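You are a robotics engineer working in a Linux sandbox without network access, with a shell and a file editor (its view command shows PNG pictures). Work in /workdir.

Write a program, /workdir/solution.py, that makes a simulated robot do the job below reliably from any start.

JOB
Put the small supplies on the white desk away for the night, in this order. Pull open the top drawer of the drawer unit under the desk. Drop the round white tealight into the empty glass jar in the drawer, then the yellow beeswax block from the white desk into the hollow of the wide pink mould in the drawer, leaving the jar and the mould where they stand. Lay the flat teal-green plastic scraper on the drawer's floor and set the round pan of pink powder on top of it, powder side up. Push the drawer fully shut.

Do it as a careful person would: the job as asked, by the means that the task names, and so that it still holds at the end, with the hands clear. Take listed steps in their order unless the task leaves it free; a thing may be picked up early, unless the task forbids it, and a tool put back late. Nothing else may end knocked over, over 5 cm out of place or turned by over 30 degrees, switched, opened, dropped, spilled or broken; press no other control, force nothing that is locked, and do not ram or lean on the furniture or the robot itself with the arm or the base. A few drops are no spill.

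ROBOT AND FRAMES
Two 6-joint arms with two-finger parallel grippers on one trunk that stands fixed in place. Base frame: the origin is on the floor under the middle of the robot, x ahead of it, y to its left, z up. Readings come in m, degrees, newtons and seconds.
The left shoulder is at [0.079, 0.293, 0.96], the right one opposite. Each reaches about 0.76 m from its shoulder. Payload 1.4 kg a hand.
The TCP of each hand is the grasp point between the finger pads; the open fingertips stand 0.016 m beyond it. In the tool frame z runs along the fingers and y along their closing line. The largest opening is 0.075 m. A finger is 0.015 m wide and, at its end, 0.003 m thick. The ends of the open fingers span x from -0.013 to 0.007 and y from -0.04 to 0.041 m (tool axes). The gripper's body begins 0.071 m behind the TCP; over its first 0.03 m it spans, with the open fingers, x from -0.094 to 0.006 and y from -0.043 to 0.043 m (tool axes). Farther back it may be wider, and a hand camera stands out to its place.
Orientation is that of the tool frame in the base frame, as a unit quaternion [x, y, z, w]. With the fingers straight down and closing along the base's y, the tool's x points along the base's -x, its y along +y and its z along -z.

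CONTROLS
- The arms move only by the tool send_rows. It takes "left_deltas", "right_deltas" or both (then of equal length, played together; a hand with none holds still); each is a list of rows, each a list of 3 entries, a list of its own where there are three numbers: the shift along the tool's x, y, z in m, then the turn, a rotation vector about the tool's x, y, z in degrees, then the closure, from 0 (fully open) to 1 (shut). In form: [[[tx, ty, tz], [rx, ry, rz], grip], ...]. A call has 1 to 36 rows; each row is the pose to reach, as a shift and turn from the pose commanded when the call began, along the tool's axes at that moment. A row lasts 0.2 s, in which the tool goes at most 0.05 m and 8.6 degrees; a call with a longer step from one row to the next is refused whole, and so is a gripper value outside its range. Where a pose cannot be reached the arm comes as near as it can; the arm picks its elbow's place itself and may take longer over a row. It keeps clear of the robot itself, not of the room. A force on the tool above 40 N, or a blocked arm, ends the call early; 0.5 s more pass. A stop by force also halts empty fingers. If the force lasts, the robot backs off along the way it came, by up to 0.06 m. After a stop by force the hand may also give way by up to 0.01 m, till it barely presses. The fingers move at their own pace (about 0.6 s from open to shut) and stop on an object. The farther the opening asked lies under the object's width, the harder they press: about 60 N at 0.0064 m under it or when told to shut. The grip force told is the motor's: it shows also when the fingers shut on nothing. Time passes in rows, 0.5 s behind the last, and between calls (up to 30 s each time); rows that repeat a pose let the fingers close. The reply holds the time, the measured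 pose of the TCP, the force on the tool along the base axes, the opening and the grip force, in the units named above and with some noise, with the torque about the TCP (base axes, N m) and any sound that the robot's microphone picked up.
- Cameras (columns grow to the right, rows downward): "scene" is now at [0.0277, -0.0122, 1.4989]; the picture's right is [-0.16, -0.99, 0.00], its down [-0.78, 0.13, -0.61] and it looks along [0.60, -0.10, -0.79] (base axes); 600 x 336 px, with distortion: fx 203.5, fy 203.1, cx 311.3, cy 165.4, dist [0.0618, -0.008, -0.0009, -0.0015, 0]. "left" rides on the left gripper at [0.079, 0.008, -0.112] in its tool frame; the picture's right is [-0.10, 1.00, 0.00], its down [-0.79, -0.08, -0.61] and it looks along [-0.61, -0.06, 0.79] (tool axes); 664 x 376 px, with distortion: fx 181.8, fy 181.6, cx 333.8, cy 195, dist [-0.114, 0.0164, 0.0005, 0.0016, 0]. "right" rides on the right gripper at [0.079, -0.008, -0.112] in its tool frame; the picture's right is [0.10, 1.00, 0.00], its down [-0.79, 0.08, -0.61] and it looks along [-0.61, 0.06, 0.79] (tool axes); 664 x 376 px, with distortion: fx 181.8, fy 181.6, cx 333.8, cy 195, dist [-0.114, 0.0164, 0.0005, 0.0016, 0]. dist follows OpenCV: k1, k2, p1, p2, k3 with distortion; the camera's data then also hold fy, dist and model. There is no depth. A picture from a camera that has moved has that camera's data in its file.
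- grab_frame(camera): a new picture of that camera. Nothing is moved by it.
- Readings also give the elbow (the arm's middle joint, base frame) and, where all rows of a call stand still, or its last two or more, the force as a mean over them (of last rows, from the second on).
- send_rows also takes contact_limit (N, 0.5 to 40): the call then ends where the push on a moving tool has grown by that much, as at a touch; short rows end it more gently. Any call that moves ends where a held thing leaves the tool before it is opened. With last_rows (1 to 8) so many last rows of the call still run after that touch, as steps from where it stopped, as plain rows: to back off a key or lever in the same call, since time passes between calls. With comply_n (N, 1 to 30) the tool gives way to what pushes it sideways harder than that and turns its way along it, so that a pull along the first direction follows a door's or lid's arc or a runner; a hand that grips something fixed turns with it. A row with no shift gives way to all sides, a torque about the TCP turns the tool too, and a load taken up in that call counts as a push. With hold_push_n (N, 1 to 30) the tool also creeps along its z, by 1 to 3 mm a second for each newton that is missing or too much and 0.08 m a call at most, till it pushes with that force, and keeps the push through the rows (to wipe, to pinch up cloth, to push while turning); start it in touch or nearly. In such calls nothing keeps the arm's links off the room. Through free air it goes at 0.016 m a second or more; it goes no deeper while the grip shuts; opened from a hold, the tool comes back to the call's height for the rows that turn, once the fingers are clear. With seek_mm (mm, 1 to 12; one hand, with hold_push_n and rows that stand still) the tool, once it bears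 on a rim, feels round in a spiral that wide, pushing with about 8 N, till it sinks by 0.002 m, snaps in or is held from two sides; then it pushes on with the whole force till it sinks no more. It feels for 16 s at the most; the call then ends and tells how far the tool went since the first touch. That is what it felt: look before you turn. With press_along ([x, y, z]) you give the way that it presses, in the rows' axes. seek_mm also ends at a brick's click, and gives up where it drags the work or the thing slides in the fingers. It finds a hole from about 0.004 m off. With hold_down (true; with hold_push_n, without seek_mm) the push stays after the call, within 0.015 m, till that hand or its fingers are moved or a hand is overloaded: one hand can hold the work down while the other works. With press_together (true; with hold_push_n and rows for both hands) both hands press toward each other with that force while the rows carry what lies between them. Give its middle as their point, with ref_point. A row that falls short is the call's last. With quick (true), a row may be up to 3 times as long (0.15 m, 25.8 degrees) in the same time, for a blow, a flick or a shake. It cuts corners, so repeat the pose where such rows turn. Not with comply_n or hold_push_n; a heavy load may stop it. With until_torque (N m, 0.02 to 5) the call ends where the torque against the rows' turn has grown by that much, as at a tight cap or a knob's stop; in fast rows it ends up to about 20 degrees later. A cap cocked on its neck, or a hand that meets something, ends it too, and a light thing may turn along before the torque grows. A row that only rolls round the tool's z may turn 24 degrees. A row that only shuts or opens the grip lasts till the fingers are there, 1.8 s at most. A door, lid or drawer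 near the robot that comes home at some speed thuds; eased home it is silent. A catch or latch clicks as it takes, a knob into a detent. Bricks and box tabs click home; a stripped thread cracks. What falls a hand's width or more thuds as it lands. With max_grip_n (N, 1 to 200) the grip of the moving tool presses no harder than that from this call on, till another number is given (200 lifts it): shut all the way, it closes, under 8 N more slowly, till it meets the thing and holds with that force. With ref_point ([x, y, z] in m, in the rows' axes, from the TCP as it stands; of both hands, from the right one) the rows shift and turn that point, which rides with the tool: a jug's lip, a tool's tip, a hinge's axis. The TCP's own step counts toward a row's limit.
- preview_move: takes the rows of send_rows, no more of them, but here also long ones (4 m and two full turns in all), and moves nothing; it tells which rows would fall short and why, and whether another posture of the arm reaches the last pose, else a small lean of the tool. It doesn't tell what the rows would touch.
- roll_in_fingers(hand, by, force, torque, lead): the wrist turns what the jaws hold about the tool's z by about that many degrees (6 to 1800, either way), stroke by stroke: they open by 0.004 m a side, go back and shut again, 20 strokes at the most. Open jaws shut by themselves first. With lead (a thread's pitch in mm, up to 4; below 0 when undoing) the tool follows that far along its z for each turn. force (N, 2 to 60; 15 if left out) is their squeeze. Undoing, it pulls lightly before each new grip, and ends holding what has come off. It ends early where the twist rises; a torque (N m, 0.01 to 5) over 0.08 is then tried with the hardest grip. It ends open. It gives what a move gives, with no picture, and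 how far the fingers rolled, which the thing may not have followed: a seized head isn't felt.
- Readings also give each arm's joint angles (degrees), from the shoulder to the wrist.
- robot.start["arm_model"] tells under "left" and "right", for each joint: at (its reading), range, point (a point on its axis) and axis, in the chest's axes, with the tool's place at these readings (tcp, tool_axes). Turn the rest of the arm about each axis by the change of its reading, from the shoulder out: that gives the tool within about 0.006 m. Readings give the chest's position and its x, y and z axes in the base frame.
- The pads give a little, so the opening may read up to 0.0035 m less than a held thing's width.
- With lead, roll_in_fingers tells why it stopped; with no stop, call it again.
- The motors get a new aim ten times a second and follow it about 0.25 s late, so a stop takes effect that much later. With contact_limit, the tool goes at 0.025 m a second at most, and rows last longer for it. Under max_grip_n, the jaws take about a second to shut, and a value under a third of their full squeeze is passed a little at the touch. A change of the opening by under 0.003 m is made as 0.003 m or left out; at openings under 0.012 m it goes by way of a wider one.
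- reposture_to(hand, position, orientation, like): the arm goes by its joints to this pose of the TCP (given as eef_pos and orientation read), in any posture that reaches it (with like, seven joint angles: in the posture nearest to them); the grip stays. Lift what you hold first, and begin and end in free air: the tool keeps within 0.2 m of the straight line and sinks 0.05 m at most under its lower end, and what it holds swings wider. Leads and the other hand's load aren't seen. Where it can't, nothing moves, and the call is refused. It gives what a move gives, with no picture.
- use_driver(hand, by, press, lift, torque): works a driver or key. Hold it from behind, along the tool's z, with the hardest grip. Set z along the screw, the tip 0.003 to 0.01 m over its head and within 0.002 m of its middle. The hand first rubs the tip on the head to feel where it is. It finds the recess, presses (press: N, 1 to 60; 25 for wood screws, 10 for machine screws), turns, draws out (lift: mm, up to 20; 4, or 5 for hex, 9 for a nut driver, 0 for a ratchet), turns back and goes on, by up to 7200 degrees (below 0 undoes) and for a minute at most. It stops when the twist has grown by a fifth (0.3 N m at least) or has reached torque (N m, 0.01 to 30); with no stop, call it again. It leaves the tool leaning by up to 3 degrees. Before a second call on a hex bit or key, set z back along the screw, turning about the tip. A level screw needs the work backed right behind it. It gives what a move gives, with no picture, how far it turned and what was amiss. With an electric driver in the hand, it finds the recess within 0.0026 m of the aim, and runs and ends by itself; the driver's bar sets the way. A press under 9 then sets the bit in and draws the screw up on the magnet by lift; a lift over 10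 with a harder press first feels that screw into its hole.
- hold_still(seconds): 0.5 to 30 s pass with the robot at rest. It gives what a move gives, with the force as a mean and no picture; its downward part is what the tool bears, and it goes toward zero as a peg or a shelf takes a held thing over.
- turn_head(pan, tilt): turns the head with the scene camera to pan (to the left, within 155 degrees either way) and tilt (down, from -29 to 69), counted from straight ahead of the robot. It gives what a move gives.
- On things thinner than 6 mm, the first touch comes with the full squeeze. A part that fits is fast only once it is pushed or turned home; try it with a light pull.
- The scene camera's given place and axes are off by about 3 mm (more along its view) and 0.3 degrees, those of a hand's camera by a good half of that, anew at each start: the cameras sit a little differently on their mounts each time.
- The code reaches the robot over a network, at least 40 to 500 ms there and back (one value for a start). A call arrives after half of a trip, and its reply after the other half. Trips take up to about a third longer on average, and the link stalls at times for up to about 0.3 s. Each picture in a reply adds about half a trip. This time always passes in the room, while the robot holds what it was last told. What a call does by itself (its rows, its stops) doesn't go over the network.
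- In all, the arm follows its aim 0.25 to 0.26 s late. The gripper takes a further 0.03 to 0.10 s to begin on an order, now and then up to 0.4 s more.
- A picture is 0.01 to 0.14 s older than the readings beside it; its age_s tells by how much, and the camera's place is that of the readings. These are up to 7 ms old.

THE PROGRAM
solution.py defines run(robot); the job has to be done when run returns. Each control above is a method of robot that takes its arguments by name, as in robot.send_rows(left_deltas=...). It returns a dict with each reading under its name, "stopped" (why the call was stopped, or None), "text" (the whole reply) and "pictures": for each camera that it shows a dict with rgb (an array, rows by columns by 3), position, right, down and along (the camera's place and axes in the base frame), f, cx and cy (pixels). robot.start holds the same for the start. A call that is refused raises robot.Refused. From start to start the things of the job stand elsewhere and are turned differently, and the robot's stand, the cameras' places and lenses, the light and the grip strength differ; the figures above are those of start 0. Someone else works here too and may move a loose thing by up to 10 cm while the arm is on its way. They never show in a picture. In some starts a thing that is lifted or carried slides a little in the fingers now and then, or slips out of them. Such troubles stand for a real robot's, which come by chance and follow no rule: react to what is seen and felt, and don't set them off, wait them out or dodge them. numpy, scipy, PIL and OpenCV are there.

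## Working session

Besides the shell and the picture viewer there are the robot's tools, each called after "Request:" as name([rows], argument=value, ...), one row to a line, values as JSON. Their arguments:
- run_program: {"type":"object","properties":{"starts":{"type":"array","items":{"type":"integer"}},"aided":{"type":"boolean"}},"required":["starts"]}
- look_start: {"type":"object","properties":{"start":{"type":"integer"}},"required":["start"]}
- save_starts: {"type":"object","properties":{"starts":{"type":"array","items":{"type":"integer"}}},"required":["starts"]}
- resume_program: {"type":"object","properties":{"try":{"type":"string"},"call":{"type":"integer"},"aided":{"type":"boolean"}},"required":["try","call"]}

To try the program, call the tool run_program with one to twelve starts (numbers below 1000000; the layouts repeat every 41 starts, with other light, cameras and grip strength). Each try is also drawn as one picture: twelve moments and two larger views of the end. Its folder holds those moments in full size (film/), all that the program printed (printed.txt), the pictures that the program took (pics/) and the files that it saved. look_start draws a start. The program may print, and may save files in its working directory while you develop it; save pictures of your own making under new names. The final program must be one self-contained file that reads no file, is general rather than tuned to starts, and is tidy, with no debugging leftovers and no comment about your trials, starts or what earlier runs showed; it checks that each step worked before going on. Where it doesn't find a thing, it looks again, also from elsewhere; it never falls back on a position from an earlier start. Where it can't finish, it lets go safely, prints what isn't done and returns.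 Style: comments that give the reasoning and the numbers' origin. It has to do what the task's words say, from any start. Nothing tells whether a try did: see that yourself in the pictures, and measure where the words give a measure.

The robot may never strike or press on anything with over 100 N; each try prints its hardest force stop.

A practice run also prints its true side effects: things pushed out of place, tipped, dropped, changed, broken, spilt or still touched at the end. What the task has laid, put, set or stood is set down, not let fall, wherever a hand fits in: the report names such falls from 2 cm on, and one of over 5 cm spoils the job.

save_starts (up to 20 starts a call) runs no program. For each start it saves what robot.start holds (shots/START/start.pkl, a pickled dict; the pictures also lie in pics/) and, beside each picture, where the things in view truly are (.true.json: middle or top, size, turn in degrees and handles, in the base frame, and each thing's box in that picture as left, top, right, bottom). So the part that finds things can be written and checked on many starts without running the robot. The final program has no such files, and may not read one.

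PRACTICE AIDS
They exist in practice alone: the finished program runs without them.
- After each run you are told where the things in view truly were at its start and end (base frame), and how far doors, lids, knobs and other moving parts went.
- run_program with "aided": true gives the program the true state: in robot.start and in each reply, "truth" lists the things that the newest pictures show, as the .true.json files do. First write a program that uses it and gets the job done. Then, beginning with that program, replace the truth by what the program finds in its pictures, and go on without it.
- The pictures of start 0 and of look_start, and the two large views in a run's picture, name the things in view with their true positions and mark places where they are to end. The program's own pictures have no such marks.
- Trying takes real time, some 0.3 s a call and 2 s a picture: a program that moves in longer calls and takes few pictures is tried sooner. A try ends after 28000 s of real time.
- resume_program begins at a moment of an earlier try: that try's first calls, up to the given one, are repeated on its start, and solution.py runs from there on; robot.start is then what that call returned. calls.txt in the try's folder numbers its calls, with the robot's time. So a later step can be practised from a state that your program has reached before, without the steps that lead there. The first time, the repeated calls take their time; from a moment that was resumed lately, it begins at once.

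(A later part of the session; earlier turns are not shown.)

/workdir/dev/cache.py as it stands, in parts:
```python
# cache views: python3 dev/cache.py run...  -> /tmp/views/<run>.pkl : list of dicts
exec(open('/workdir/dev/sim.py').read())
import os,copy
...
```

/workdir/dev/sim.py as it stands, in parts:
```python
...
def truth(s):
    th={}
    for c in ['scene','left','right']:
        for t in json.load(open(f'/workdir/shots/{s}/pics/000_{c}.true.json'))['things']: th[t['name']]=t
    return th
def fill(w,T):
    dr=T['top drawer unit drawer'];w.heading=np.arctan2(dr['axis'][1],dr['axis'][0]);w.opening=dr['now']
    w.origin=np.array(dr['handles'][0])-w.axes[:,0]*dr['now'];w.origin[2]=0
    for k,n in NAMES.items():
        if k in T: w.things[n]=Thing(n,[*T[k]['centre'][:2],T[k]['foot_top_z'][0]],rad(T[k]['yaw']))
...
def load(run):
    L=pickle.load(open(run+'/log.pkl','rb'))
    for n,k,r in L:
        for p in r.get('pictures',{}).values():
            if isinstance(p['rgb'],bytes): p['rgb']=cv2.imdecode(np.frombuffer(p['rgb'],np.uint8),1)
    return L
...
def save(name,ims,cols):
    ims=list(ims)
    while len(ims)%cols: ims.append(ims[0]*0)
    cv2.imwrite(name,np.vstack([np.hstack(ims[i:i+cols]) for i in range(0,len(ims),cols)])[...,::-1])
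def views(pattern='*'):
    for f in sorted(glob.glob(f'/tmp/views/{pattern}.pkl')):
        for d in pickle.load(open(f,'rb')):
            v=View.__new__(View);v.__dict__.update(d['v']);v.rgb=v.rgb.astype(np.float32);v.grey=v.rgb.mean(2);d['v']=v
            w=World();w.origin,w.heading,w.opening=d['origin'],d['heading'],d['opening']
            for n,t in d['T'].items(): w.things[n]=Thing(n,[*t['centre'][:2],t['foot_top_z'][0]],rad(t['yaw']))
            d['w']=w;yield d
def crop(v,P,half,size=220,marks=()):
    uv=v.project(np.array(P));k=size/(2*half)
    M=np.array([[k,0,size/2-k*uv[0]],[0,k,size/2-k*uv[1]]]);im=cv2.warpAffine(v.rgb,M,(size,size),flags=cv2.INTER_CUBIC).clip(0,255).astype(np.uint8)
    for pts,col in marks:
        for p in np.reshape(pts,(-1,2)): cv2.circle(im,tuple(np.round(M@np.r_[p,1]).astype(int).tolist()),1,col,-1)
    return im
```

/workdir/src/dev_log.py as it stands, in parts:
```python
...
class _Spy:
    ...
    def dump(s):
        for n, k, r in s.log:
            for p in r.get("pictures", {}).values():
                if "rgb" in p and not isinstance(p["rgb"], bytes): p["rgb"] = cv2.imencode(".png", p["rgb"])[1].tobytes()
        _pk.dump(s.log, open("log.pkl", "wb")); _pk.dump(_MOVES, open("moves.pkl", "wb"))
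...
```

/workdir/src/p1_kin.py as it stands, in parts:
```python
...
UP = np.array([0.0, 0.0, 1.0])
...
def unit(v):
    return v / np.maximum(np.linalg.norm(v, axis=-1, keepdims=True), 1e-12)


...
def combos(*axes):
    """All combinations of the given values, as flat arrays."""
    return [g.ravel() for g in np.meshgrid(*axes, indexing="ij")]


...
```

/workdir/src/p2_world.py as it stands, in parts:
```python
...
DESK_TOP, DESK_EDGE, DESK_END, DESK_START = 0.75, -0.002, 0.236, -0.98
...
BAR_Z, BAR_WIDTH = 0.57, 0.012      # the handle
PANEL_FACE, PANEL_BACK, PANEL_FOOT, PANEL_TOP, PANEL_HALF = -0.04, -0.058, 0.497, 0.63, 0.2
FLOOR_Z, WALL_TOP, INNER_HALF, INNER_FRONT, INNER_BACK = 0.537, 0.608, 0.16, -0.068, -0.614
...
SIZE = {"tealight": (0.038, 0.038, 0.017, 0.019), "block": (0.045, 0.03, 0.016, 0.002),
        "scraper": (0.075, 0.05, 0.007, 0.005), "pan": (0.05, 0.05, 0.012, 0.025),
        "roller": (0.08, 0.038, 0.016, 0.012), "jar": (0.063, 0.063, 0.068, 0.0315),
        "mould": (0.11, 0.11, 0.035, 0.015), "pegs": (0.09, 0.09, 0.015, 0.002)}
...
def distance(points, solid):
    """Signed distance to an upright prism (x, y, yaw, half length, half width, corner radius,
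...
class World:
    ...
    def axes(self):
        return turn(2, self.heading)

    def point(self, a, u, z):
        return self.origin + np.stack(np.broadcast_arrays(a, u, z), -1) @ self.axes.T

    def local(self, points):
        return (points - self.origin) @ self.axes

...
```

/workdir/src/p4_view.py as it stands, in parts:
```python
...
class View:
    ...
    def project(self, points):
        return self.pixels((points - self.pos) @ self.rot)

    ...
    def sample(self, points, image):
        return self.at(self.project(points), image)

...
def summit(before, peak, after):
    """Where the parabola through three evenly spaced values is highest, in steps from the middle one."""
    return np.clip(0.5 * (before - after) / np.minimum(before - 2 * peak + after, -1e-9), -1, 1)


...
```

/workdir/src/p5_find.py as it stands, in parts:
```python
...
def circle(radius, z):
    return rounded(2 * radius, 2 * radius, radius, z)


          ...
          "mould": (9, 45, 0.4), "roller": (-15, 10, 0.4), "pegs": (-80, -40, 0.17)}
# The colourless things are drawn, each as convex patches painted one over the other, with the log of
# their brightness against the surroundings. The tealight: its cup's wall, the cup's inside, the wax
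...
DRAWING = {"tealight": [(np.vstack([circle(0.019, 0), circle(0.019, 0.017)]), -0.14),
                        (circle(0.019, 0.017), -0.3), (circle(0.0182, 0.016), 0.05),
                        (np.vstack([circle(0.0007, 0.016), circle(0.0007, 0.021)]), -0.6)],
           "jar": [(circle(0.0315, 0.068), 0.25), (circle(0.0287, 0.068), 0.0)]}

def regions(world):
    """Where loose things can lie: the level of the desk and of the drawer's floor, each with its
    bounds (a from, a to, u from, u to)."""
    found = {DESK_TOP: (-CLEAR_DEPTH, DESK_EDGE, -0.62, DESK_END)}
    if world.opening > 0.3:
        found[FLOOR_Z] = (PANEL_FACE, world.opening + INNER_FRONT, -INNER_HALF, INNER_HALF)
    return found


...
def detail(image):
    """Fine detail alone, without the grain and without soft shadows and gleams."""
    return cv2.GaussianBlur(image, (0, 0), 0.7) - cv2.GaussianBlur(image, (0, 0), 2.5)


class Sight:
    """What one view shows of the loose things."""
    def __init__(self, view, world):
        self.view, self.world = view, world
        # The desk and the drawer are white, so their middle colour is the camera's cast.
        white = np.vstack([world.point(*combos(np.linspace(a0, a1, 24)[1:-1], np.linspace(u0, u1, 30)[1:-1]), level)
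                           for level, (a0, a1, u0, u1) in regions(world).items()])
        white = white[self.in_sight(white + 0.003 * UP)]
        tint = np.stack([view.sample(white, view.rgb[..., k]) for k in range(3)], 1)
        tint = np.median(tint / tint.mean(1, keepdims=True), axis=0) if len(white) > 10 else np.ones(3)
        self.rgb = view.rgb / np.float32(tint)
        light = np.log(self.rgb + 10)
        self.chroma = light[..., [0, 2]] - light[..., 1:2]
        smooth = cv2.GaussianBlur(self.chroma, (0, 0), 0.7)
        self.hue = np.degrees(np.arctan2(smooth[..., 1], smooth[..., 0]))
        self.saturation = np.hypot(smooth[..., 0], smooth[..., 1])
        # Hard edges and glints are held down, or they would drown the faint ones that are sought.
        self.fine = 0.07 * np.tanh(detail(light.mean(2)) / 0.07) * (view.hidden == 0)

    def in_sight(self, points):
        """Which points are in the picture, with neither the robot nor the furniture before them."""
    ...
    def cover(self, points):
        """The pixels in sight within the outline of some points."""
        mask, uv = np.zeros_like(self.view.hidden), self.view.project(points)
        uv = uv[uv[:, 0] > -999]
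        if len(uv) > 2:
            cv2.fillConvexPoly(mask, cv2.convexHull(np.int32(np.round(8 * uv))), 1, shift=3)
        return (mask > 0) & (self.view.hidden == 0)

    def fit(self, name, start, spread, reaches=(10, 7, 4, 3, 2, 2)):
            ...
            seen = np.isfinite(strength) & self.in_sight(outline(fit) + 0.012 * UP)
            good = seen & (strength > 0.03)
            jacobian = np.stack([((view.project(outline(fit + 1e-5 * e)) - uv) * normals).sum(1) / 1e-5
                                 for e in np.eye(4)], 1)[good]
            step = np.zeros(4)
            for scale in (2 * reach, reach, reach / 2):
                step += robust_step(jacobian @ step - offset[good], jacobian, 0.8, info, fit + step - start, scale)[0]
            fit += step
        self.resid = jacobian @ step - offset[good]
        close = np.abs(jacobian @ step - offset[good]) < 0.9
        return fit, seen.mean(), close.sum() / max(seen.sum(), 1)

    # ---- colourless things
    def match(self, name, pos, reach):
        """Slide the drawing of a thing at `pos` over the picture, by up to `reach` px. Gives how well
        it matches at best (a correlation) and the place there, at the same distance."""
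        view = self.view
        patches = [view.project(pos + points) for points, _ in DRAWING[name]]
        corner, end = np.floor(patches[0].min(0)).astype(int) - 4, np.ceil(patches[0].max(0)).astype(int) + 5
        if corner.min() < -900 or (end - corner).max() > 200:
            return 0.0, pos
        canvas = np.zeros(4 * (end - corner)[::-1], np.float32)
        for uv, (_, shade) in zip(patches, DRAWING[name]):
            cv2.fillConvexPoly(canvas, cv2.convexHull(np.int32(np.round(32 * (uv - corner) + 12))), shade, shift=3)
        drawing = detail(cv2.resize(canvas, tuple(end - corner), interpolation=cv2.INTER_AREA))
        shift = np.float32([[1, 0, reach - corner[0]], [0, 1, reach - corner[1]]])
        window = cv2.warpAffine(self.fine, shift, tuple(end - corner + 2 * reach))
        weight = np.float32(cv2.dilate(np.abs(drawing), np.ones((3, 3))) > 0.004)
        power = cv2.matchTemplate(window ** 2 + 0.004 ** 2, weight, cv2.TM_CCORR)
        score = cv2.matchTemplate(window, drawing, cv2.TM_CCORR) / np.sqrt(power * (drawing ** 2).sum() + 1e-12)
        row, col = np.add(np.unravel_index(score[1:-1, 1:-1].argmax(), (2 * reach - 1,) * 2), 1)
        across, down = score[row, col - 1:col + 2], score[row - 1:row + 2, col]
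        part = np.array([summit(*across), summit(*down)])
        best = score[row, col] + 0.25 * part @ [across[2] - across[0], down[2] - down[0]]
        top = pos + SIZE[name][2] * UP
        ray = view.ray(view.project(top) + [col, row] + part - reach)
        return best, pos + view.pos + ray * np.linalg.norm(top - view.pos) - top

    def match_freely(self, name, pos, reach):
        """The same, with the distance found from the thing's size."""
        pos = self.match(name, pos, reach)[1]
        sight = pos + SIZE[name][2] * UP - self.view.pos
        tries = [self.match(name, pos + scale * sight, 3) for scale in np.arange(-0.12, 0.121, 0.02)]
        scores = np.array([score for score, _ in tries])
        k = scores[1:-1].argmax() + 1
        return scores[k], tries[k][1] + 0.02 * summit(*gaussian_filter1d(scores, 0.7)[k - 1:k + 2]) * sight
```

View /tmp/a.png

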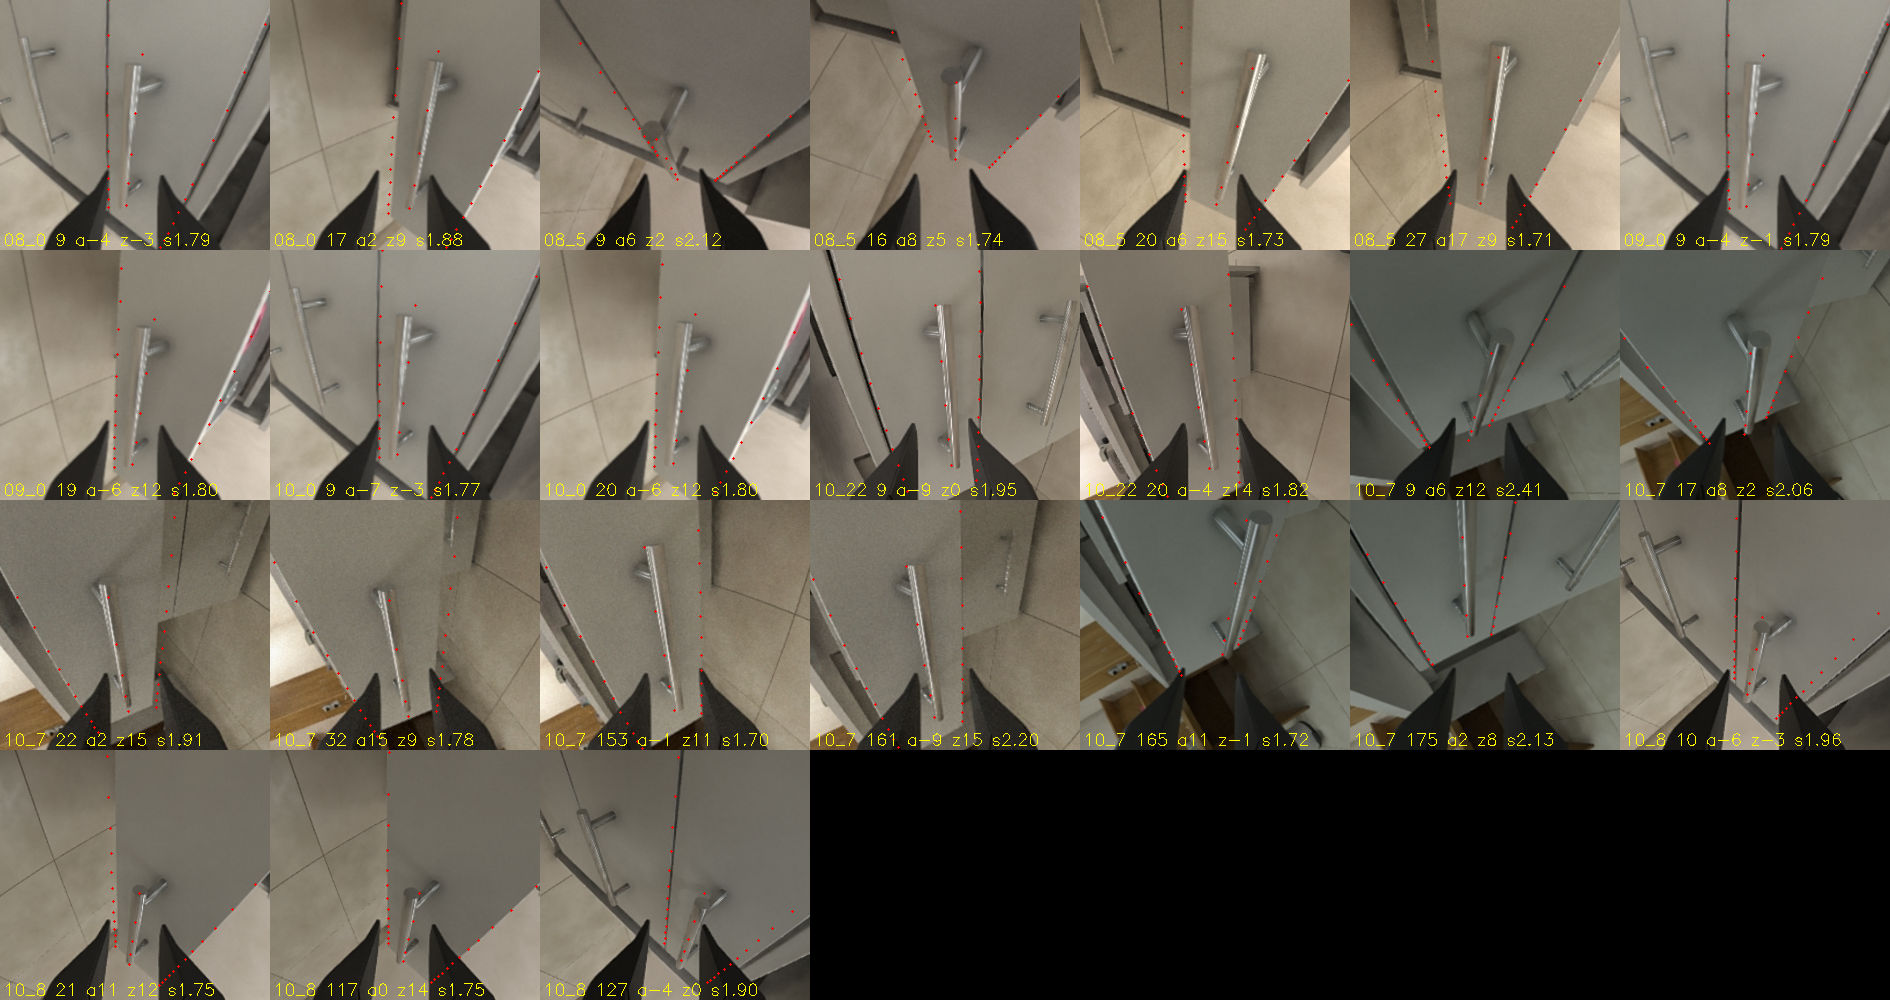

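```bash
cd /workdir; cat > /tmp/t12.py <<'E'
exec(open('/workdir/dev/sim.py').read())
print(truth(0)['top drawer unit drawer'])
A=np.arange(-.06,.0301,.001);Z=np.arange(-.11,.111,.001);MAPS=[]
for d in views():
    if d['run'][:3]=='000' or d['cam']=='scene': continue
    view,world=d['v'],d['w'];P=world.point(world.opening,0,BAR_Z)
    if np.linalg.norm(d['pose'][0]-P)>.19 or abs(d['width']-.042)>.003: continue
    light, along = gaussian_filter(np.log(view.grey + 8), 0.6), world.axes[:, 1]
    def edge(a,z,half,aside=0.):
        points = world.point(world.opening + a[:, None], np.linspace(-half, half, 24), BAR_Z + z[:, None]);sight = points - view.pos
        across = unit(np.cross(along, sight));step = across * 0.004 * np.linalg.norm(sight, axis=-1, keepdims=True);points = points + aside * across
        return np.nan_to_num(np.tanh((view.sample(points + step, light) - view.sample(points - step, light)) / 0.08))
    a,z=combos(np.arange(-75,-4)*.001,np.arange(-110,111)*.001);E=np.abs(edge(a,z,.18).mean(1)).reshape(71,221)
    a,z=combos(np.arange(-25,26)*.001,np.arange(-25,26)*.001)
    B=sum(w*np.abs(edge(a,z,.06,s*o)).mean(1) for o,w in ((0,.2),(.003,.3),(.006,.6),(.0105,-.5),(.014,-.3)) for s in(1,-1)).reshape(51,51)-.08*(a**2+z**2).reshape(51,51)/.015**2
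    MAPS.append((E,B,world.opening))
for sel,name in ((lambda s:s<.02,'shut'),(lambda s:s>.02,'open')):
  res=[]
  for face in range(-48,-29,2):
    for top in range(50,84):
        for foot in range(-84,-50):
            res.append((np.mean([(B+E[face+50:face+101,85+top:136+top]+E[face+50:face+101,85+foot:136+foot]).max() for E,B,s in MAPS if sel(s)]),face,top,foot))
  res.sort(reverse=True);print(name,[(round(r[0],2),)+r[1:] for r in res[:8]])
E
time python3 /tmp/t12.py
```

```text
{'name': 'top drawer unit drawer', 'centre': [0.84, 0.162, 0.554], 'handles': [[0.645, -0.034, 0.57]], 'moves': 'slides', 'axis': [-0.71, -0.71, 0.0], 'now': 0.0, 'shut_open': [0.0, 0.535], 'box': [319, 157, 410, 229]}
shut [(np.float64(2.29), -48, 72, -78), (np.float64(2.29), -46, 73, -76), (np.float64(2.29), -48, 74, -78), (np.float64(2.29), -48, 73, -78), (np.float64(2.28), -46, 73, -75), (np.float64(2.28), -48, 72, -77), (np.float64(2.28), -46, 74, -76), (np.float64(2.28), -48, 71, -78)]
open [(np.float64(2.07), -48, 72, -76), (np.float64(2.06), -48, 71, -75), (np.float64(2.06), -46, 70, -73), (np.float64(2.06), -48, 70, -75), (np.float64(2.06), -46, 70, -74), (np.float64(2.06), -44, 69, -71), (np.float64(2.06), -46, 71, -73), (np.float64(2.06), -48, 72, -75)]
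real	0m13.286s
user	0m12.583s
sys	0m0.857s
```

```bash
cd /workdir; cat >> /tmp/t12.py <<'E'
for face in range(-50,-33,2):
    res=[(np.mean([(B+E[face+50:face+101,85+top:136+top]+E[face+50:face+101,85+foot:136+foot]).max() for E,B,s in MAPS]),top,foot) for top in range(58,80) for foot in range(-82,-60)]
    sc,top,foot=max(res);K=np.array([np.unravel_index((B+E[face+50:face+101,85+top:136+top]+E[face+50:face+101,85+foot:136+foot]).argmax(),(51,51)) for E,B,s in MAPS])-25
    print(face,top,foot,round(sc,3),K.mean(0),K.std(0))
    if face==-44: print(K.T)
E
python3 /tmp/t12.py | tail -11
```

```text
-50 71 -77 2.142 [-5.625 -0.458] [8.869 6.727]
-48 72 -76 2.142 [-7.125 -1.083] [9.116 6.664]
-46 70 -74 2.133 [-5.833 -0.417] [8.726 7.135]
-44 71 -73 2.127 [-7.667 -1.583] [8.697 7.365]
[[-13 -13   4  -3  -8  -4 -11 -21 -16 -19  -9 -13  -7  12 -17 -11 -12 -21   8   0  -5  -4  -6   5]
 [-15  -1   0  -2  12   3 -14  -7 -17  -6  -7   3  -2   1  10   3  -1   4 -13   3  -2   2   3   5]]
-42 70 -70 2.117 [-5.5   -0.417] [7.5  6.48]
-40 67 -66 2.117 [-1.417  1.833] [6.304 6.039]
-38 67 -64 2.111 [-1.583  1.708] [6.271 5.969]
-36 68 -63 2.098 [-3.458  1.   ] [6.72  6.595]
-34 70 -62 2.082 [-5.167 -0.042] [6.805 6.816]
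```

```bash
cd /workdir; sed -i 's/= -0.04, -0.058, 0.497, 0.63, 0.2/= -0.04, -0.058, 0.504, 0.637, 0.2/' src/p2_world.py
python3 - <<'E'
s=open('/workdir/src/p5_find.py').read()
s=s.replace("        self.resid = jacobian @ step - offset[good]\n","")
s=s.replace("self.fine = 0.07 * np.tanh(detail(light.mean(2)) / 0.07) * (view.hidden == 0)","self.fine = 0.07 * np.tanh(detail(light.mean(2)) / 0.07)")
s=s.replace("""        window = cv2.warpAffine(self.fine, shift, tuple(end - corner + 2 * reach))
""","""        window, hidden = (cv2.warpAffine(image, shift, tuple(end - corner + 2 * reach)) for image in (self.fine, view.hidden))
        window[hidden > 0] = 0
""")
s=s.rstrip()+'''

    def drawn_places(self, name, level, near):
        """The likeliest places of a colourless thing on a level, with their scores."""
        view, rise = self.view, SIZE[name][2] * UP
        if near is not None:
            seeds = near.pos[None]
        else:
            a0, a1, u0, u1 = regions(self.world)[level]
            seeds = self.world.point(*combos(np.arange(a0 + 0.025, a1, 0.04), np.arange(u0 + 0.025, u1, 0.04)), level)
        tries = []
        for seed in seeds[self.in_sight(seeds + rise)]:
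            size = np.ptp(view.project(seed + DRAWING[name][0][0]), axis=0).max() / SIZE[name][0]      # px a metre
            if 300 < size < 3000:
                tries.append(self.match(name, seed, int(0.028 * size)))
        tries = sorted((one for one in tries if self.colourless(one[1] + rise)), key=lambda one: -one[0])
        return [self.match_freely(name, pos) for _, pos in tries[:3]]

    def colourless(self, top):
        return np.median(self.saturation[self.cover(top + circle(0.022, 0))].tolist() or 1) < 0.13


'''
s=s.replace('''    def match_freely(self, name, pos, reach):
        """The same, with the distance found from the thing's size."""
        pos = self.match(name, pos, reach)[1]
''','''    def match_freely(self, name, pos):
        """The same from close by, with the distance found from the thing's size."""
''')
open('/workdir/src/p5_find.py','w').write(s)
E
cat > /tmp/t13.py <<'E'
exec(open('/workdir/dev/sim.py').read())
def job(f):
  out=[]
  for d in views(f):
    v,w=d['v'],d['w']
    if v.pos[2]<.62: continue
    S=Sight(v,w)
    for n,level in (('tealight',DESK_TOP),('jar',FLOOR_Z),('tealight',FLOOR_Z)):
        if level not in regions(w) or v.pos[2]<level+.05 or (d['cam']=='scene' and level==FLOOR_Z): continue
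        t=w.things.get(n);c=S.drawn_places(n,level,None);tr=fa=0;r=el=vis=0;fp=None
        if t is not None:
            P=t.pos+t.height*UP;r=np.linalg.norm(P-v.pos);el=np.degrees(np.arcsin((v.pos[2]-P[2])/r));vis=S.in_sight(P+circle(t.width/2,0)).mean()*(abs(t.pos[2]-level)<.01)
        for sc,p in c:
            if t is not None and np.linalg.norm(unit(p+t.height*UP-v.pos)-unit(P-v.pos))*r<.025: tr=max(tr,sc) if vis else 0
            elif sc>fa: fa,fp=sc,p
        out.append((n,level,d['run'],d['i'],d['cam'],r,el,vis,tr,fa,fp))
  return out
if __name__=='__main__':
  import multiprocessing as mp,os
  with mp.Pool(2) as p: R=sum(p.map(job,[os.path.basename(f)[:-4] for f in glob.glob('/tmp/views/%s.pkl'%(sys.argv[1] if len(sys.argv)>1 else '*'))]),[])
  pickle.dump(R,open('/tmp/r13.pkl','wb'))
  for key in (('tealight',DESK_TOP),('jar',FLOOR_Z),('tealight',FLOOR_Z)):
    X=[x for x in R if x[:2]==key];print(key,len(X))
    for lo,hi in ((0,.22),(.22,.33),(.33,.45),(.45,.65),(.65,2)):
        print('  true',lo,sorted(round(float(x[8]),2) for x in X if x[7]>.9 and lo<x[5]<=hi)[:26])
    print('  false',[(round(float(x[9]),2),x[2][1:3]+x[2][9:],x[3],x[4][0]) for x in sorted(X,key=lambda x:-x[9])[:10]])
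E
time OMP_NUM_THREADS=1 python3 /tmp/t13.py
```

```text
('tealight', 0.75) 272
  true 0 [0.0, 0.0, 0.0, 0.0, 0.0, 0.0, 0.0, 0.0, 0.0, 0.56, 0.59, 0.64, 0.7]
  true 0.22 [0.0, 0.71, 0.76, 0.78]
  true 0.33 [0.0, 0.0, 0.0, 0.0, 0.0, 0.0, 0.0, 0.0, 0.0, 0.0, 0.0, 0.0, 0.0, 0.64, 0.69, 0.72, 0.73, 0.73, 0.73, 0.77, 0.78, 0.8, 0.8, 0.8, 0.82, 0.83]
  true 0.45 [0.0, 0.0, 0.0, 0.0, 0.0, 0.0, 0.0, 0.0, 0.0, 0.0, 0.0, 0.0, 0.0, 0.76, 0.76, 0.78, 0.79, 0.8, 0.82, 0.84]
  true 0.65 [0.0, 0.0, 0.0, 0.0, 0.0, 0.0, 0.0, 0.0, 0.0, 0.0, 0.0, 0.0, 0.0, 0.0, 0.0, 0.0, 0.0, 0.0, 0.0, 0.0, 0.0, 0.0, 0.0, 0.0, 0.0, 0.0]
  false [(0.6, '107', 55, 'r'), (0.58, '1022', 84, 'l'), (0.55, '0018', 0, 'r'), (0.55, '100', 58, 'l'), (0.55, '100', 56, 'l'), (0.53, '100', 165, 'l'), (0.53, '007', 0, 's'), (0.52, '107', 37, 's'), (0.51, '100', 83, 'l'), (0.51, '100', 105, 'l')]
('jar', 0.537) 159
  true 0 [0.0, 0.0, 0.0, 0.0, 0.0, 0.0, 0.0, 0.0, 0.0, 0.42, 0.73]
  true 0.22 [0.66, 0.71]
  true 0.33 [0.0, 0.0, 0.65, 0.65, 0.67, 0.69]
  true 0.45 [0.0, 0.0, 0.52, 0.52, 0.59]
  true 0.65 []
  false [(0.79, '080', 17, 'r'), (0.61, '100', 20, 'r'), (0.6, '090', 19, 'r'), (0.38, '107', 57, 'r'), (0.38, '108', 63, 'l'), (0.37, '107', 55, 'r'), (0.35, '108', 85, 'l'), (0.34, '108', 81, 'l'), (0.34, '108', 54, 'l'), (0.34, '108', 105, 'l')]
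('tealight', 0.537) 159
  true 0 [0.0, 0.0]
  true 0.22 [0.0, 0.0, 0.0, 0.28, 0.43]
  true 0.33 []
  true 0.45 [0.0]
  true 0.65 []
  false [(0.53, '108', 81, 'l'), (0.51, '100', 206, 'l'), (0.51, '090', 19, 'r'), (0.5, '100', 20, 'r'), (0.5, '108', 61, 'l'), (0.49, '107', 46, 'r'), (0.48, '107', 53, 'r'), (0.47, '108', 56, 'l'), (0.46, '108', 54, 'l'), (0.46, '107', 48, 'r')]
real	0m30.383s
user	0m53.742s
sys	0m0.769s
```

```bash
cd /workdir; cat > /tmp/t14.py <<'E'
exec(open('/workdir/dev/sim.py').read())
R=pickle.load(open('/tmp/r13.pkl','rb'));n=sys.argv[1];level=float(sys.argv[2]);ims=[]
want={(x[2],x[3],x[4]):x for x in R if x[0]==n and x[1]==level and x[7]>.9 and x[8]==0 and x[5]<.5}
for d in views():
    x=want.get((d['run'],d['i'],d['cam']))
    if x:
        S=Sight(d['v'],d['w']);t=d['w'].things[n];sc,p=S.match(n,t.pos,15);top=p+t.height*UP
        im=crop(d['v'],top,182*t.width*1.5/x[5],130,[(d['v'].project(p+DRAWING[n][1][0][::4]),(0,0,255))]);cv2.putText(im,f"{d['run'][1:3]}_{d['run'][9:]} {d['i']} r{x[5]:.2f} e{x[6]:.0f}",(1,10),0,.36,(255,0,0),1)
        cv2.putText(im,f"s{sc:.2f} sat{np.median(S.saturation[S.cover(top+circle(.022,0))]):.2f}",(1,125),0,.4,(255,0,0),1);ims.append(im)
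save('/tmp/a.png',ims[:36],12)
E
python3 /tmp/t14.py tealight .75
```

```text
numpy/_core/fromnumeric.py:3860: RuntimeWarning: Mean of empty slice.
  return _methods._mean(a, axis=axis, dtype=dtype,
numpy/_core/_methods.py:144: RuntimeWarning: invalid value encountered in divide
  ret = ret.dtype.type(ret / rcount)
```

View /tmp/a.png

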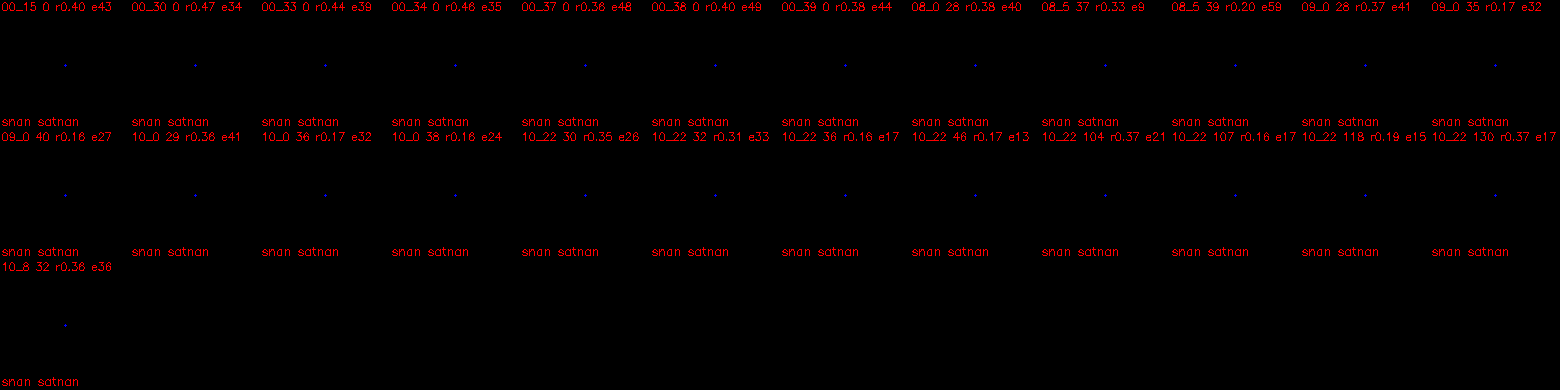

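```bash
cd /workdir; python3 - <<'E'
s=open('/workdir/src/p5_find.py').read()
s=s.replace("""        white = white[self.in_sight(white + 0.003 * UP)]
""","""        white = white[self.in_sight(white)]
""").replace("np.linspace(u0, u1, 30)[1:-1]), level)","np.linspace(u0, u1, 30)[1:-1]), level + 0.001)")
s=s.replace("tint = np.median(tint / tint.mean(1, keepdims=True), axis=0)","tint = np.median((tint + 1) / (tint + 1).mean(1, keepdims=True), axis=0)")
open('/workdir/src/p5_find.py','w').write(s)
E
time OMP_NUM_THREADS=1 python3 /tmp/t13.py;  python3 /tmp/t9.py
```

```text
('tealight', 0.75) 272
  true 0 [0.45, 0.56, 0.59, 0.62, 0.64, 0.65, 0.65, 0.66, 0.66, 0.7, 0.71, 0.71, 0.71]
  true 0.22 [0.71, 0.74, 0.76, 0.78]
  true 0.33 [0.64, 0.66, 0.67, 0.67, 0.68, 0.69, 0.71, 0.71, 0.72, 0.73, 0.73, 0.73, 0.76, 0.77, 0.78, 0.78, 0.78, 0.79, 0.8, 0.8, 0.8, 0.82, 0.82, 0.82, 0.83, 0.84]
  true 0.45 [0.72, 0.73, 0.76, 0.76, 0.78, 0.78, 0.78, 0.78, 0.79, 0.8, 0.8, 0.81, 0.81, 0.82, 0.82, 0.82, 0.83, 0.84, 0.84, 0.86]
  true 0.65 [0.0, 0.0, 0.0, 0.0, 0.0, 0.0, 0.0, 0.0, 0.0, 0.0, 0.0, 0.0, 0.0, 0.0, 0.0, 0.0, 0.0, 0.0, 0.0, 0.0, 0.0, 0.0, 0.0, 0.0, 0.0, 0.59]
  false [(0.62, '080', 28, 'r'), (0.61, '100', 29, 'r'), (0.61, '090', 28, 'r'), (0.6, '107', 55, 'r'), (0.58, '107', 101, 'r'), (0.58, '100', 38, 'r'), (0.58, '0037', 0, 'r'), (0.58, '1022', 84, 'l'), (0.57, '1022', 61, 'l'), (0.55, '090', 40, 'r')]
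('jar', 0.537) 159
  true 0 [0.35, 0.42, 0.54, 0.6, 0.67, 0.67, 0.68, 0.69, 0.69, 0.71, 0.73]
  true 0.22 [0.66, 0.71]
  true 0.33 [0.65, 0.65, 0.66, 0.67, 0.69, 0.69]
  true 0.45 [0.47, 0.52, 0.52, 0.59, 0.75]
  true 0.65 []
  false [(0.79, '080', 17, 'r'), (0.61, '100', 20, 'r'), (0.6, '090', 19, 'r'), (0.51, '107', 77, 'r'), (0.38, '107', 57, 'r'), (0.38, '108', 63, 'l'), (0.38, '080', 26, 'r'), (0.37, '107', 55, 'r'), (0.35, '108', 85, 'l'), (0.34, '108', 91, 'l')]
('tealight', 0.537) 159
  true 0 [0.0, 0.0]
  true 0.22 [0.0, 0.0, 0.28, 0.43, 0.47]
  true 0.33 []
  true 0.45 [0.0]
  true 0.65 []
  false [(0.53, '108', 81, 'l'), (0.51, '100', 206, 'l'), (0.51, '090', 19, 'r'), (0.5, '100', 20, 'r'), (0.5, '108', 61, 'l'), (0.49, '107', 46, 'r'), (0.48, '107', 53, 'r'), (0.47, '108', 56, 'l'), (0.46, '108', 54, 'l'), (0.46, '107', 48, 'r')]
real	0m40.362s
user	1m10.370s
sys	0m0.606s
Traceback (most recent call last):
  File "/tmp/t9.py", line 37, in <module>
    R=fits();pickle.dump(R,open('/tmp/fits.pkl','wb'));report(R,len(sys.argv)>1)
  File "/tmp/t9.py", line 12, in fits
    sc,p=S.match_freely(n,t.pos,22);f=(np.r_[p,t.yaw],S.in_sight(p+DRAWING[n][0][0]+.002*UP).mean(),sc)
         ~~~~~~~~~~~~~~^^^^^^^^^^^^
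TypeError: Sight.match_freely() takes 3 positional arguments but 4 were given
```

```bash
cd /workdir; cat > /tmp/t15.py <<'E'
exec(open('/workdir/dev/sim.py').read())
n=sys.argv[1];ims=[];C=[]
def layers(view,pos,parts):
    P=[view.project(pos+p) for p in parts];corner,end=np.floor(P[0].min(0)).astype(int)-5,np.ceil(P[0].max(0)).astype(int)+6
    L=[]
    for k in range(len(P)):
        c=np.zeros(4*(end-corner)[::-1],np.float32)
        for j,uv in enumerate(P): cv2.fillConvexPoly(c,cv2.convexHull(np.int32(np.round(32*(uv-corner)+12))),float(j==k),shift=3)
        L.append(detail(cv2.resize(c,tuple(end-corner),interpolation=cv2.INTER_AREA)))
    return corner,end,L
parts={'tealight':[circle(.023,0),np.vstack([circle(.019,0),circle(.019,.017)]),np.vstack([circle(.019,.002),circle(.019,.017)]),circle(.019,.017),circle(.0182,.016),np.vstack([circle(.0007,.016),circle(.0007,.021)])],
'jar':[np.vstack([circle(.026,0),circle(.0315,.068)]),np.vstack([circle(.023,.008),circle(.029,.068)]),circle(.0315,.068),circle(.0287,.068)]}[n]
parts[0]=np.vstack([parts[0],parts[1]]) if n=='tealight' else parts[0]
for d in views():
    v,w=d['v'],d['w'];t=w.things.get(n)
    if t is None or d['cam']=='scene' or abs(t.pos[2]-(.75 if n=='tealight' else FLOOR_Z))>.002 or np.linalg.norm(t.pos-v.pos)>.34 or (n=='jar' and w.opening<.5): continue
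    S=Sight(v,w)
    if S.in_sight(t.pos+t.height*UP+circle(t.width/2,0)).mean()<.95: continue
    sc,p=S.match_freely(n,S.match(n,t.pos,20)[1])
    corner,end,L=layers(v,p,parts)
    if corner.min()<0 or (end>[664,376]).any(): continue
    W=S.fine[corner[1]:end[1],corner[0]:end[0]];A=np.stack([l.ravel() for l in L],1);c=np.linalg.lstsq(A,W.ravel(),rcond=None)[0];C.append(c)
    f=lambda x:cv2.resize(np.uint8(np.clip(128+x*2000,0,255)),(130,130),interpolation=cv2.INTER_CUBIC)
    ims.append(np.vstack([f(W),f((A@c).reshape(W.shape))]))
print(np.percentile(C,[10,50,90],axis=0));cv2.imwrite(f'/tmp/{n}.png',np.hstack((ims+[ims[0]*0]*14)[:14]))
E
python3 /tmp/t15.py tealight; python3 /tmp/t15.py jar; python3 -c "
import cv2,numpy as np;cv2.imwrite('/tmp/a.png',np.vstack([cv2.imread('/tmp/tealight.png'),cv2.imread('/tmp/jar.png')]))"
```

```text
[[-0.072 -0.178 -0.169 -0.31  -0.049 -0.224]
 [-0.051 -0.136 -0.12  -0.215  0.016 -0.161]
 [-0.034 -0.094 -0.084 -0.172  0.041 -0.093]]
[[-0.027 -0.055  0.038 -0.003]
 [ 0.011  0.016  0.17   0.027]
 [ 0.019  0.057  0.185  0.042]]
```

View /tmp/a.png

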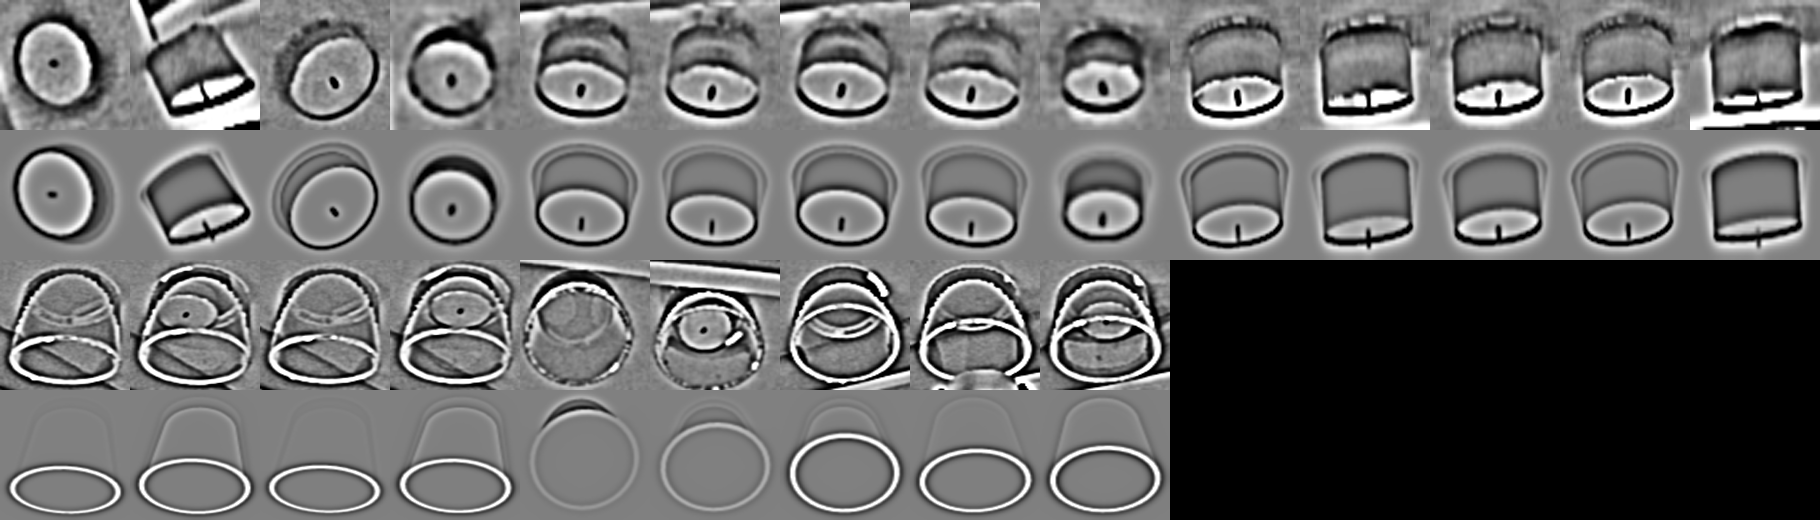

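```bash
cd /workdir; python3 - <<'E'
s=open('/workdir/src/p5_find.py').read()
old=s[s.index('    def match(self, name'):s.index('    def match_freely')]
new='''    def match(self, name, pos, reach):
        """Slide the drawing of a thing at `pos` over the picture, by up to `reach` px. Gives how well
        it matches at best and the place there, at the same distance. The measure is the mean of the
        correlations of its six sectors, so that no single strong edge passes for the thing."""
        view, top = self.view, pos + SIZE[name][2] * UP
        patches, middle = [view.project(pos + points) for points, _ in DRAWING[name]], view.project(top)
        corner = np.floor(np.vstack(patches).min(0)).astype(int) - 4
        size = np.ceil(np.vstack(patches).max(0)).astype(int) + 5 - corner
        if corner.min() < -900 or size.max() > 200:
            return 0.0, pos
        canvas = np.zeros(4 * size[::-1], np.float32)
        for uv, (_, shade) in zip(patches, DRAWING[name]):
            cv2.fillConvexPoly(canvas, cv2.convexHull(np.int32(np.round(32 * (uv - corner) + 12))), shade, shift=3)
        drawing = detail(cv2.resize(canvas, tuple(size), interpolation=cv2.INTER_AREA))
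        shift = np.float32([[1, 0, reach - corner[0]], [0, 1, reach - corner[1]]])
        window, hidden = (cv2.warpAffine(image, shift, tuple(size + 2 * reach)) for image in (self.fine, view.hidden))
        window[hidden > 0] = 0
        inked = cv2.dilate(np.abs(drawing), np.ones((3, 3))) > 0.004
        x, y = np.meshgrid(*[np.arange(n) - at for n, at in zip(size, middle - corner)])
        sector, score = np.int32(np.arctan2(y, x) % (2 * np.pi) // (np.pi / 3)), 0.0
        for k in range(6):
            weight = np.float32(inked & (sector == k))
            power = np.maximum(cv2.matchTemplate(window ** 2, weight, cv2.TM_CCORR), 0) + GRAIN ** 2 * weight.sum()
            score = score + (cv2.matchTemplate(window, drawing * weight, cv2.TM_CCORR)
                             / np.sqrt(power * (drawing ** 2 * weight).sum() + 1e-12) / 6)
        row, col = np.add(np.unravel_index(score[1:-1, 1:-1].argmax(), (2 * reach - 1,) * 2), 1)
        across, down = score[row, col - 1:col + 2], score[row - 1:row + 2, col]
        part = np.array([summit(*across), summit(*down)])
        best = score[row, col] + 0.25 * part @ [across[2] - across[0], down[2] - down[0]]
        ray = view.ray(middle + [col, row] + part - reach)
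        return best, pos + view.pos + ray * np.linalg.norm(top - view.pos) - top

'''
s=s.replace(old,new).replace('''

def regions(world):''','''
GRAIN = 0.007               # detail fainter than this (in log brightness) is the camera's own


def regions(world):''')
open('/workdir/src/p5_find.py','w').write(s)
E
cat > /tmp/t16.py <<'E'
exec(open('/workdir/dev/sim.py').read())
n=sys.argv[1];DS=[]
for d in views():
    v,w=d['v'],d['w'];t=w.things.get(n)
    if t is None or d['cam']=='scene' or abs(t.pos[2]-(.75 if n=='tealight' else FLOOR_Z))>.002 or np.linalg.norm(t.pos-v.pos)>(.37 if n=='tealight' else .44) or (n=='jar' and w.opening<.5) or v.pos[2]<t.pos[2]+t.height+.03: continue
    S=Sight(v,w)
    if S.in_sight(t.pos+t.height*UP+circle(t.width/2,0)).mean()<.9: continue
    sc,p=S.match_freely(n,S.match(n,t.pos,20)[1]);del S.rgb,S.chroma,S.hue
    if sc>.25: DS.append((S,p))
print(len(DS))
def draw(x):
    c=lambda r,z:circle(r/1000,z/1000)
    if n=='tealight': return [(np.vstack([c(x[0],0),c(19,17)]),x[1]/100),(np.vstack([c(19,0),c(19,17)]),x[2]/100),(c(19,17),x[3]/100),(c(x[4],x[5]),x[6]/100),(np.vstack([c(.6,x[5]),c(.6,x[7])]),x[8]/100)]
    return [(np.vstack([c(x[0],0),c(31.5,68)]),x[1]/100),(np.vstack([c(x[2],x[3]),c(x[4],68)]),x[5]/100),(np.vstack([c(x[6],x[7]),c(x[8],68)]),x[9]/100),(c(31.5,68),.2),(c(x[10],68),x[11]/100)]
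x,st={'tealight':([22,-5,-13,-25,18.2,16,2,21,-25],[1,2,2,3,.3,.5,2,1,5]),'jar':([27,-6,24,9,30.5,8,22,11,28.5,2,28.7,2],[1,2,1,1.5,.7,2,1,1.5,.7,2,.4,2])}[n]
x,st=np.array(x,float),np.array(st,float)
def f(x):
    DRAWING[n]=draw(x);return np.array([S.match(n,p,2)[0] for S,p in DS])
best=f(x).mean();print(best)
for rnd in range(6):
    for k in range(len(x)):
        for s in (1,-1):
            y=x.copy();y[k]+=s*st[k];b=f(y).mean()
            if b>best: best,x=b,y;break
    DRAWING[n]=draw(x);DS=[(S,S.match_freely(n,p)[1]) for S,p in DS];best=f(x).mean()
    if rnd==3: st/=2
print(n,best,x,np.sort(f(x)).round(2))
E
export OMP_NUM_THREADS=1; time (python3 /tmp/t16.py tealight & python3 /tmp/t16.py jar; wait)
```

```text
23
0.731963
tealight 0.76370126 [ 22.5   -7.   -12.   -17.5   17.9   15.25   4.    18.5  -20.  ] [0.5  0.69 0.74 0.74 0.74 0.75 0.76 0.76 0.76 0.76 0.77 0.77 0.77 0.77 0.78 0.78 0.78 0.79 0.8  0.8  0.83 0.87 0.88]
13
0.5661112
jar 0.667553 [25.  -8.  25.  13.5 33.3 10.  22.5  6.5 29.9  4.  28.1  4. ] [0.28 0.6  0.63 0.63 0.68 0.68 0.7  0.71 0.74 0.75 0.75 0.76 0.76]
real	0m25.777s
user	0m49.733s
sys	0m0.759s
```

```bash
cd /workdir; python3 - <<'E'
s=open('/workdir/src/p5_find.py').read()
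old=s[s.index('# The colourless things are drawn'):s.index('GRAIN =')]
new='''# The colourless things are drawn, as upright cones (radius and height of both ends, in mm) painted one
# over the other, with the log of their brightness against the surroundings as fitted to close
# pictures. The tealight: its shadow, the cup's wall, the cup's inside, the wax and the wick. The jar:
# its thick foot, its wall, the hollow, the bright rim and the mouth.
DRAWING = {name: [(np.vstack([circle(r0, z0), circle(r1, z1)]) / 1000, shade) for r0, z0, r1, z1, shade in cones]
           for name, cones in {
    "tealight": [(22.5, 0, 19, 17, -0.07), (19, 0, 19, 17, -0.12), (19, 17, 19, 17, -0.19),
                 (18, 15.5, 18, 15.5, 0.04), (0.6, 15.5, 0.6, 19.5, -0.22)],
    "jar": [(25, 0, 31.5, 68, -0.08), (25, 13, 32, 68, 0.1), (22.5, 8, 29.5, 68, 0.04),
            (31.5, 68, 31.5, 68, 0.2), (28.3, 68, 28.3, 68, 0.04)]}.items()}
'''
s=s.replace(old,new).replace("if 300 < size < 3000:","if 200 < size < 3000:")
open('/workdir/src/p5_find.py','w').write(s)
E
sed -i 's/sc,p=S.match_freely(n,t.pos,22);f=(np.r_\[p,t.yaw\],S.in_sight(p+DRAWING\[n\]\[0\]\[0\]+.002\*UP)/sc,p=S.match_freely(n,S.match(n,t.pos,22)[1]);f=(np.r_[p,t.yaw],S.in_sight(p+DRAWING[n][0][0]+.02*UP)/' /tmp/t9.py
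time OMP_NUM_THREADS=1 python3 /tmp/t13.py;  python3 /tmp/t9.py
```

```text
('tealight', 0.75) 272
  true 0 [0.0, 0.49, 0.59, 0.72, 0.73, 0.75, 0.75, 0.76, 0.76, 0.76, 0.77, 0.79, 0.8]
  true 0.22 [0.77, 0.79, 0.79, 0.82]
  true 0.33 [0.68, 0.74, 0.74, 0.74, 0.74, 0.75, 0.76, 0.76, 0.78, 0.79, 0.79, 0.8, 0.8, 0.8, 0.8, 0.81, 0.81, 0.83, 0.83, 0.84, 0.84, 0.84, 0.84, 0.84, 0.87, 0.88]
  true 0.45 [0.7, 0.71, 0.76, 0.8, 0.81, 0.81, 0.81, 0.83, 0.84, 0.84, 0.84, 0.84, 0.84, 0.84, 0.85, 0.85, 0.85, 0.86, 0.87, 0.9]
  true 0.65 [0.5, 0.59, 0.64, 0.64, 0.64, 0.64, 0.7, 0.7, 0.71, 0.71, 0.71, 0.71, 0.71, 0.71, 0.73, 0.74, 0.75, 0.75, 0.75, 0.75, 0.76, 0.76, 0.77, 0.78, 0.78, 0.78]
  false [(0.69, '107', 55, 'r'), (0.69, '107', 101, 'r'), (0.61, '107', 65, 'r'), (0.61, '100', 78, 'l'), (0.6, '100', 85, 'l'), (0.59, '100', 38, 'r'), (0.58, '100', 73, 'l'), (0.58, '090', 40, 'r'), (0.58, '100', 36, 'r'), (0.57, '090', 35, 'r')]
('jar', 0.537) 159
  true 0 [0.0, 0.0, 0.24, 0.34, 0.41, 0.65, 0.67, 0.68, 0.68, 0.7, 0.71]
  true 0.22 [0.67, 0.72]
  true 0.33 [0.62, 0.63, 0.64, 0.72, 0.72, 0.72]
  true 0.45 [0.0, 0.0, 0.39, 0.43, 0.65]
  true 0.65 []
  false [(0.64, '100', 20, 'r'), (0.63, '090', 19, 'r'), (0.51, '080', 17, 'r'), (0.47, '108', 85, 'l'), (0.46, '100', 56, 'l'), (0.45, '108', 65, 'l'), (0.43, '108', 105, 'l'), (0.43, '107', 77, 'r'), (0.42, '108', 91, 'l'), (0.42, '100', 63, 'l')]
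('tealight', 0.537) 159
  true 0 [0.3, 0.44]
  true 0.22 [0.0, 0.42, 0.45, 0.49, 0.56]
  true 0.33 []
  true 0.45 [0.0]
  true 0.65 []
  false [(0.48, '100', 63, 'l'), (0.47, '107', 48, 'r'), (0.46, '100', 206, 'l'), (0.45, '108', 96, 'l'), (0.45, '100', 20, 'r'), (0.43, '100', 56, 'l'), (0.43, '108', 81, 'l'), (0.43, '108', 101, 'l'), (0.43, '108', 61, 'l'), (0.42, '107', 53, 'r')]
tealight match[42] [0.68 0.77 0.84] dz[42] [-11.77  -3.91   7.75] scale[25] [-6.91 -3.01  3.04]
pan match[62] [1. 1. 1.] dz[62] [-8.05  2.32  7.81] scale[29] [-1.83 -1.23  3.6 ]
block match[36] [0.88 0.98 1.  ] dz[36] [-6.45  0.06  6.68] scale[16] [-6.53 -5.03 -3.99]
scraper match[57] [0.63 0.94 0.98] dz[57] [-12.    -5.76   6.2 ] scale[36] [-12.62  -5.09  -2.17]
jar match[13] [0.36 0.67 0.71] dz[13] [-7.23 -2.14  1.88] scale[4] [-0.52 -0.04  0.4 ]
mould match[20] [0.66 0.77 0.89] dz[20] [-8.23 -4.18 -0.22] scale[13] [-1.31 -0.1   0.61]
real	1m53.468s
user	3m21.966s
sys	0m0.608s
```

```bash
cd /workdir; cat > /tmp/t14.py <<'E'
exec(open('/workdir/dev/sim.py').read())
R=pickle.load(open('/tmp/r13.pkl','rb'));rows=[]
for n,level in (('tealight',.75),('jar',FLOOR_Z)):
    X=[x for x in R if x[:2]==(n,level)]
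    rows.append([(x,'F') for x in sorted(X,key=lambda x:-x[9])[:11]]);rows.append([(x,'T') for x in sorted([x for x in X if x[7]>.9 and x[5]<.45],key=lambda x:x[8])[:11]])
want={}
for a,row in enumerate(rows):
    for b,(x,k) in enumerate(row): want.setdefault((x[2],x[3],x[4]),[]).append((a*11+b,x,k))
ims=[np.zeros((160,160,3),np.uint8)]*44
for d in views():
    for idx,x,k in want.get((d['run'],d['i'],d['cam']),[]):
        n=x[0];p=x[10] if k=='F' else d['w'].things[n].pos;top=p+SIZE[n][2]*UP;v=d['v']
        im=crop(v,top,np.ptp(v.project(p+DRAWING[n][0][0]),axis=0).max()*1.1,160,[(v.project(p+DRAWING[n][3][0][:36:4]),(0,0,255))]);cv2.putText(im,f"{k} {d['run'][1:3]}_{d['run'][9:]} {d['i']} s{x[9] if k=='F' else x[8]:.2f}",(1,12),0,.45,(255,0,0),1)
        cv2.putText(im,f"{np.round(d['w'].local(p)*100).astype(int)}",(1,155),0,.45,(255,0,0),1);ims[idx]=im
save('/tmp/a.png',ims,11)
E
python3 /tmp/t14.py && echo ok
```

```text
ok
```

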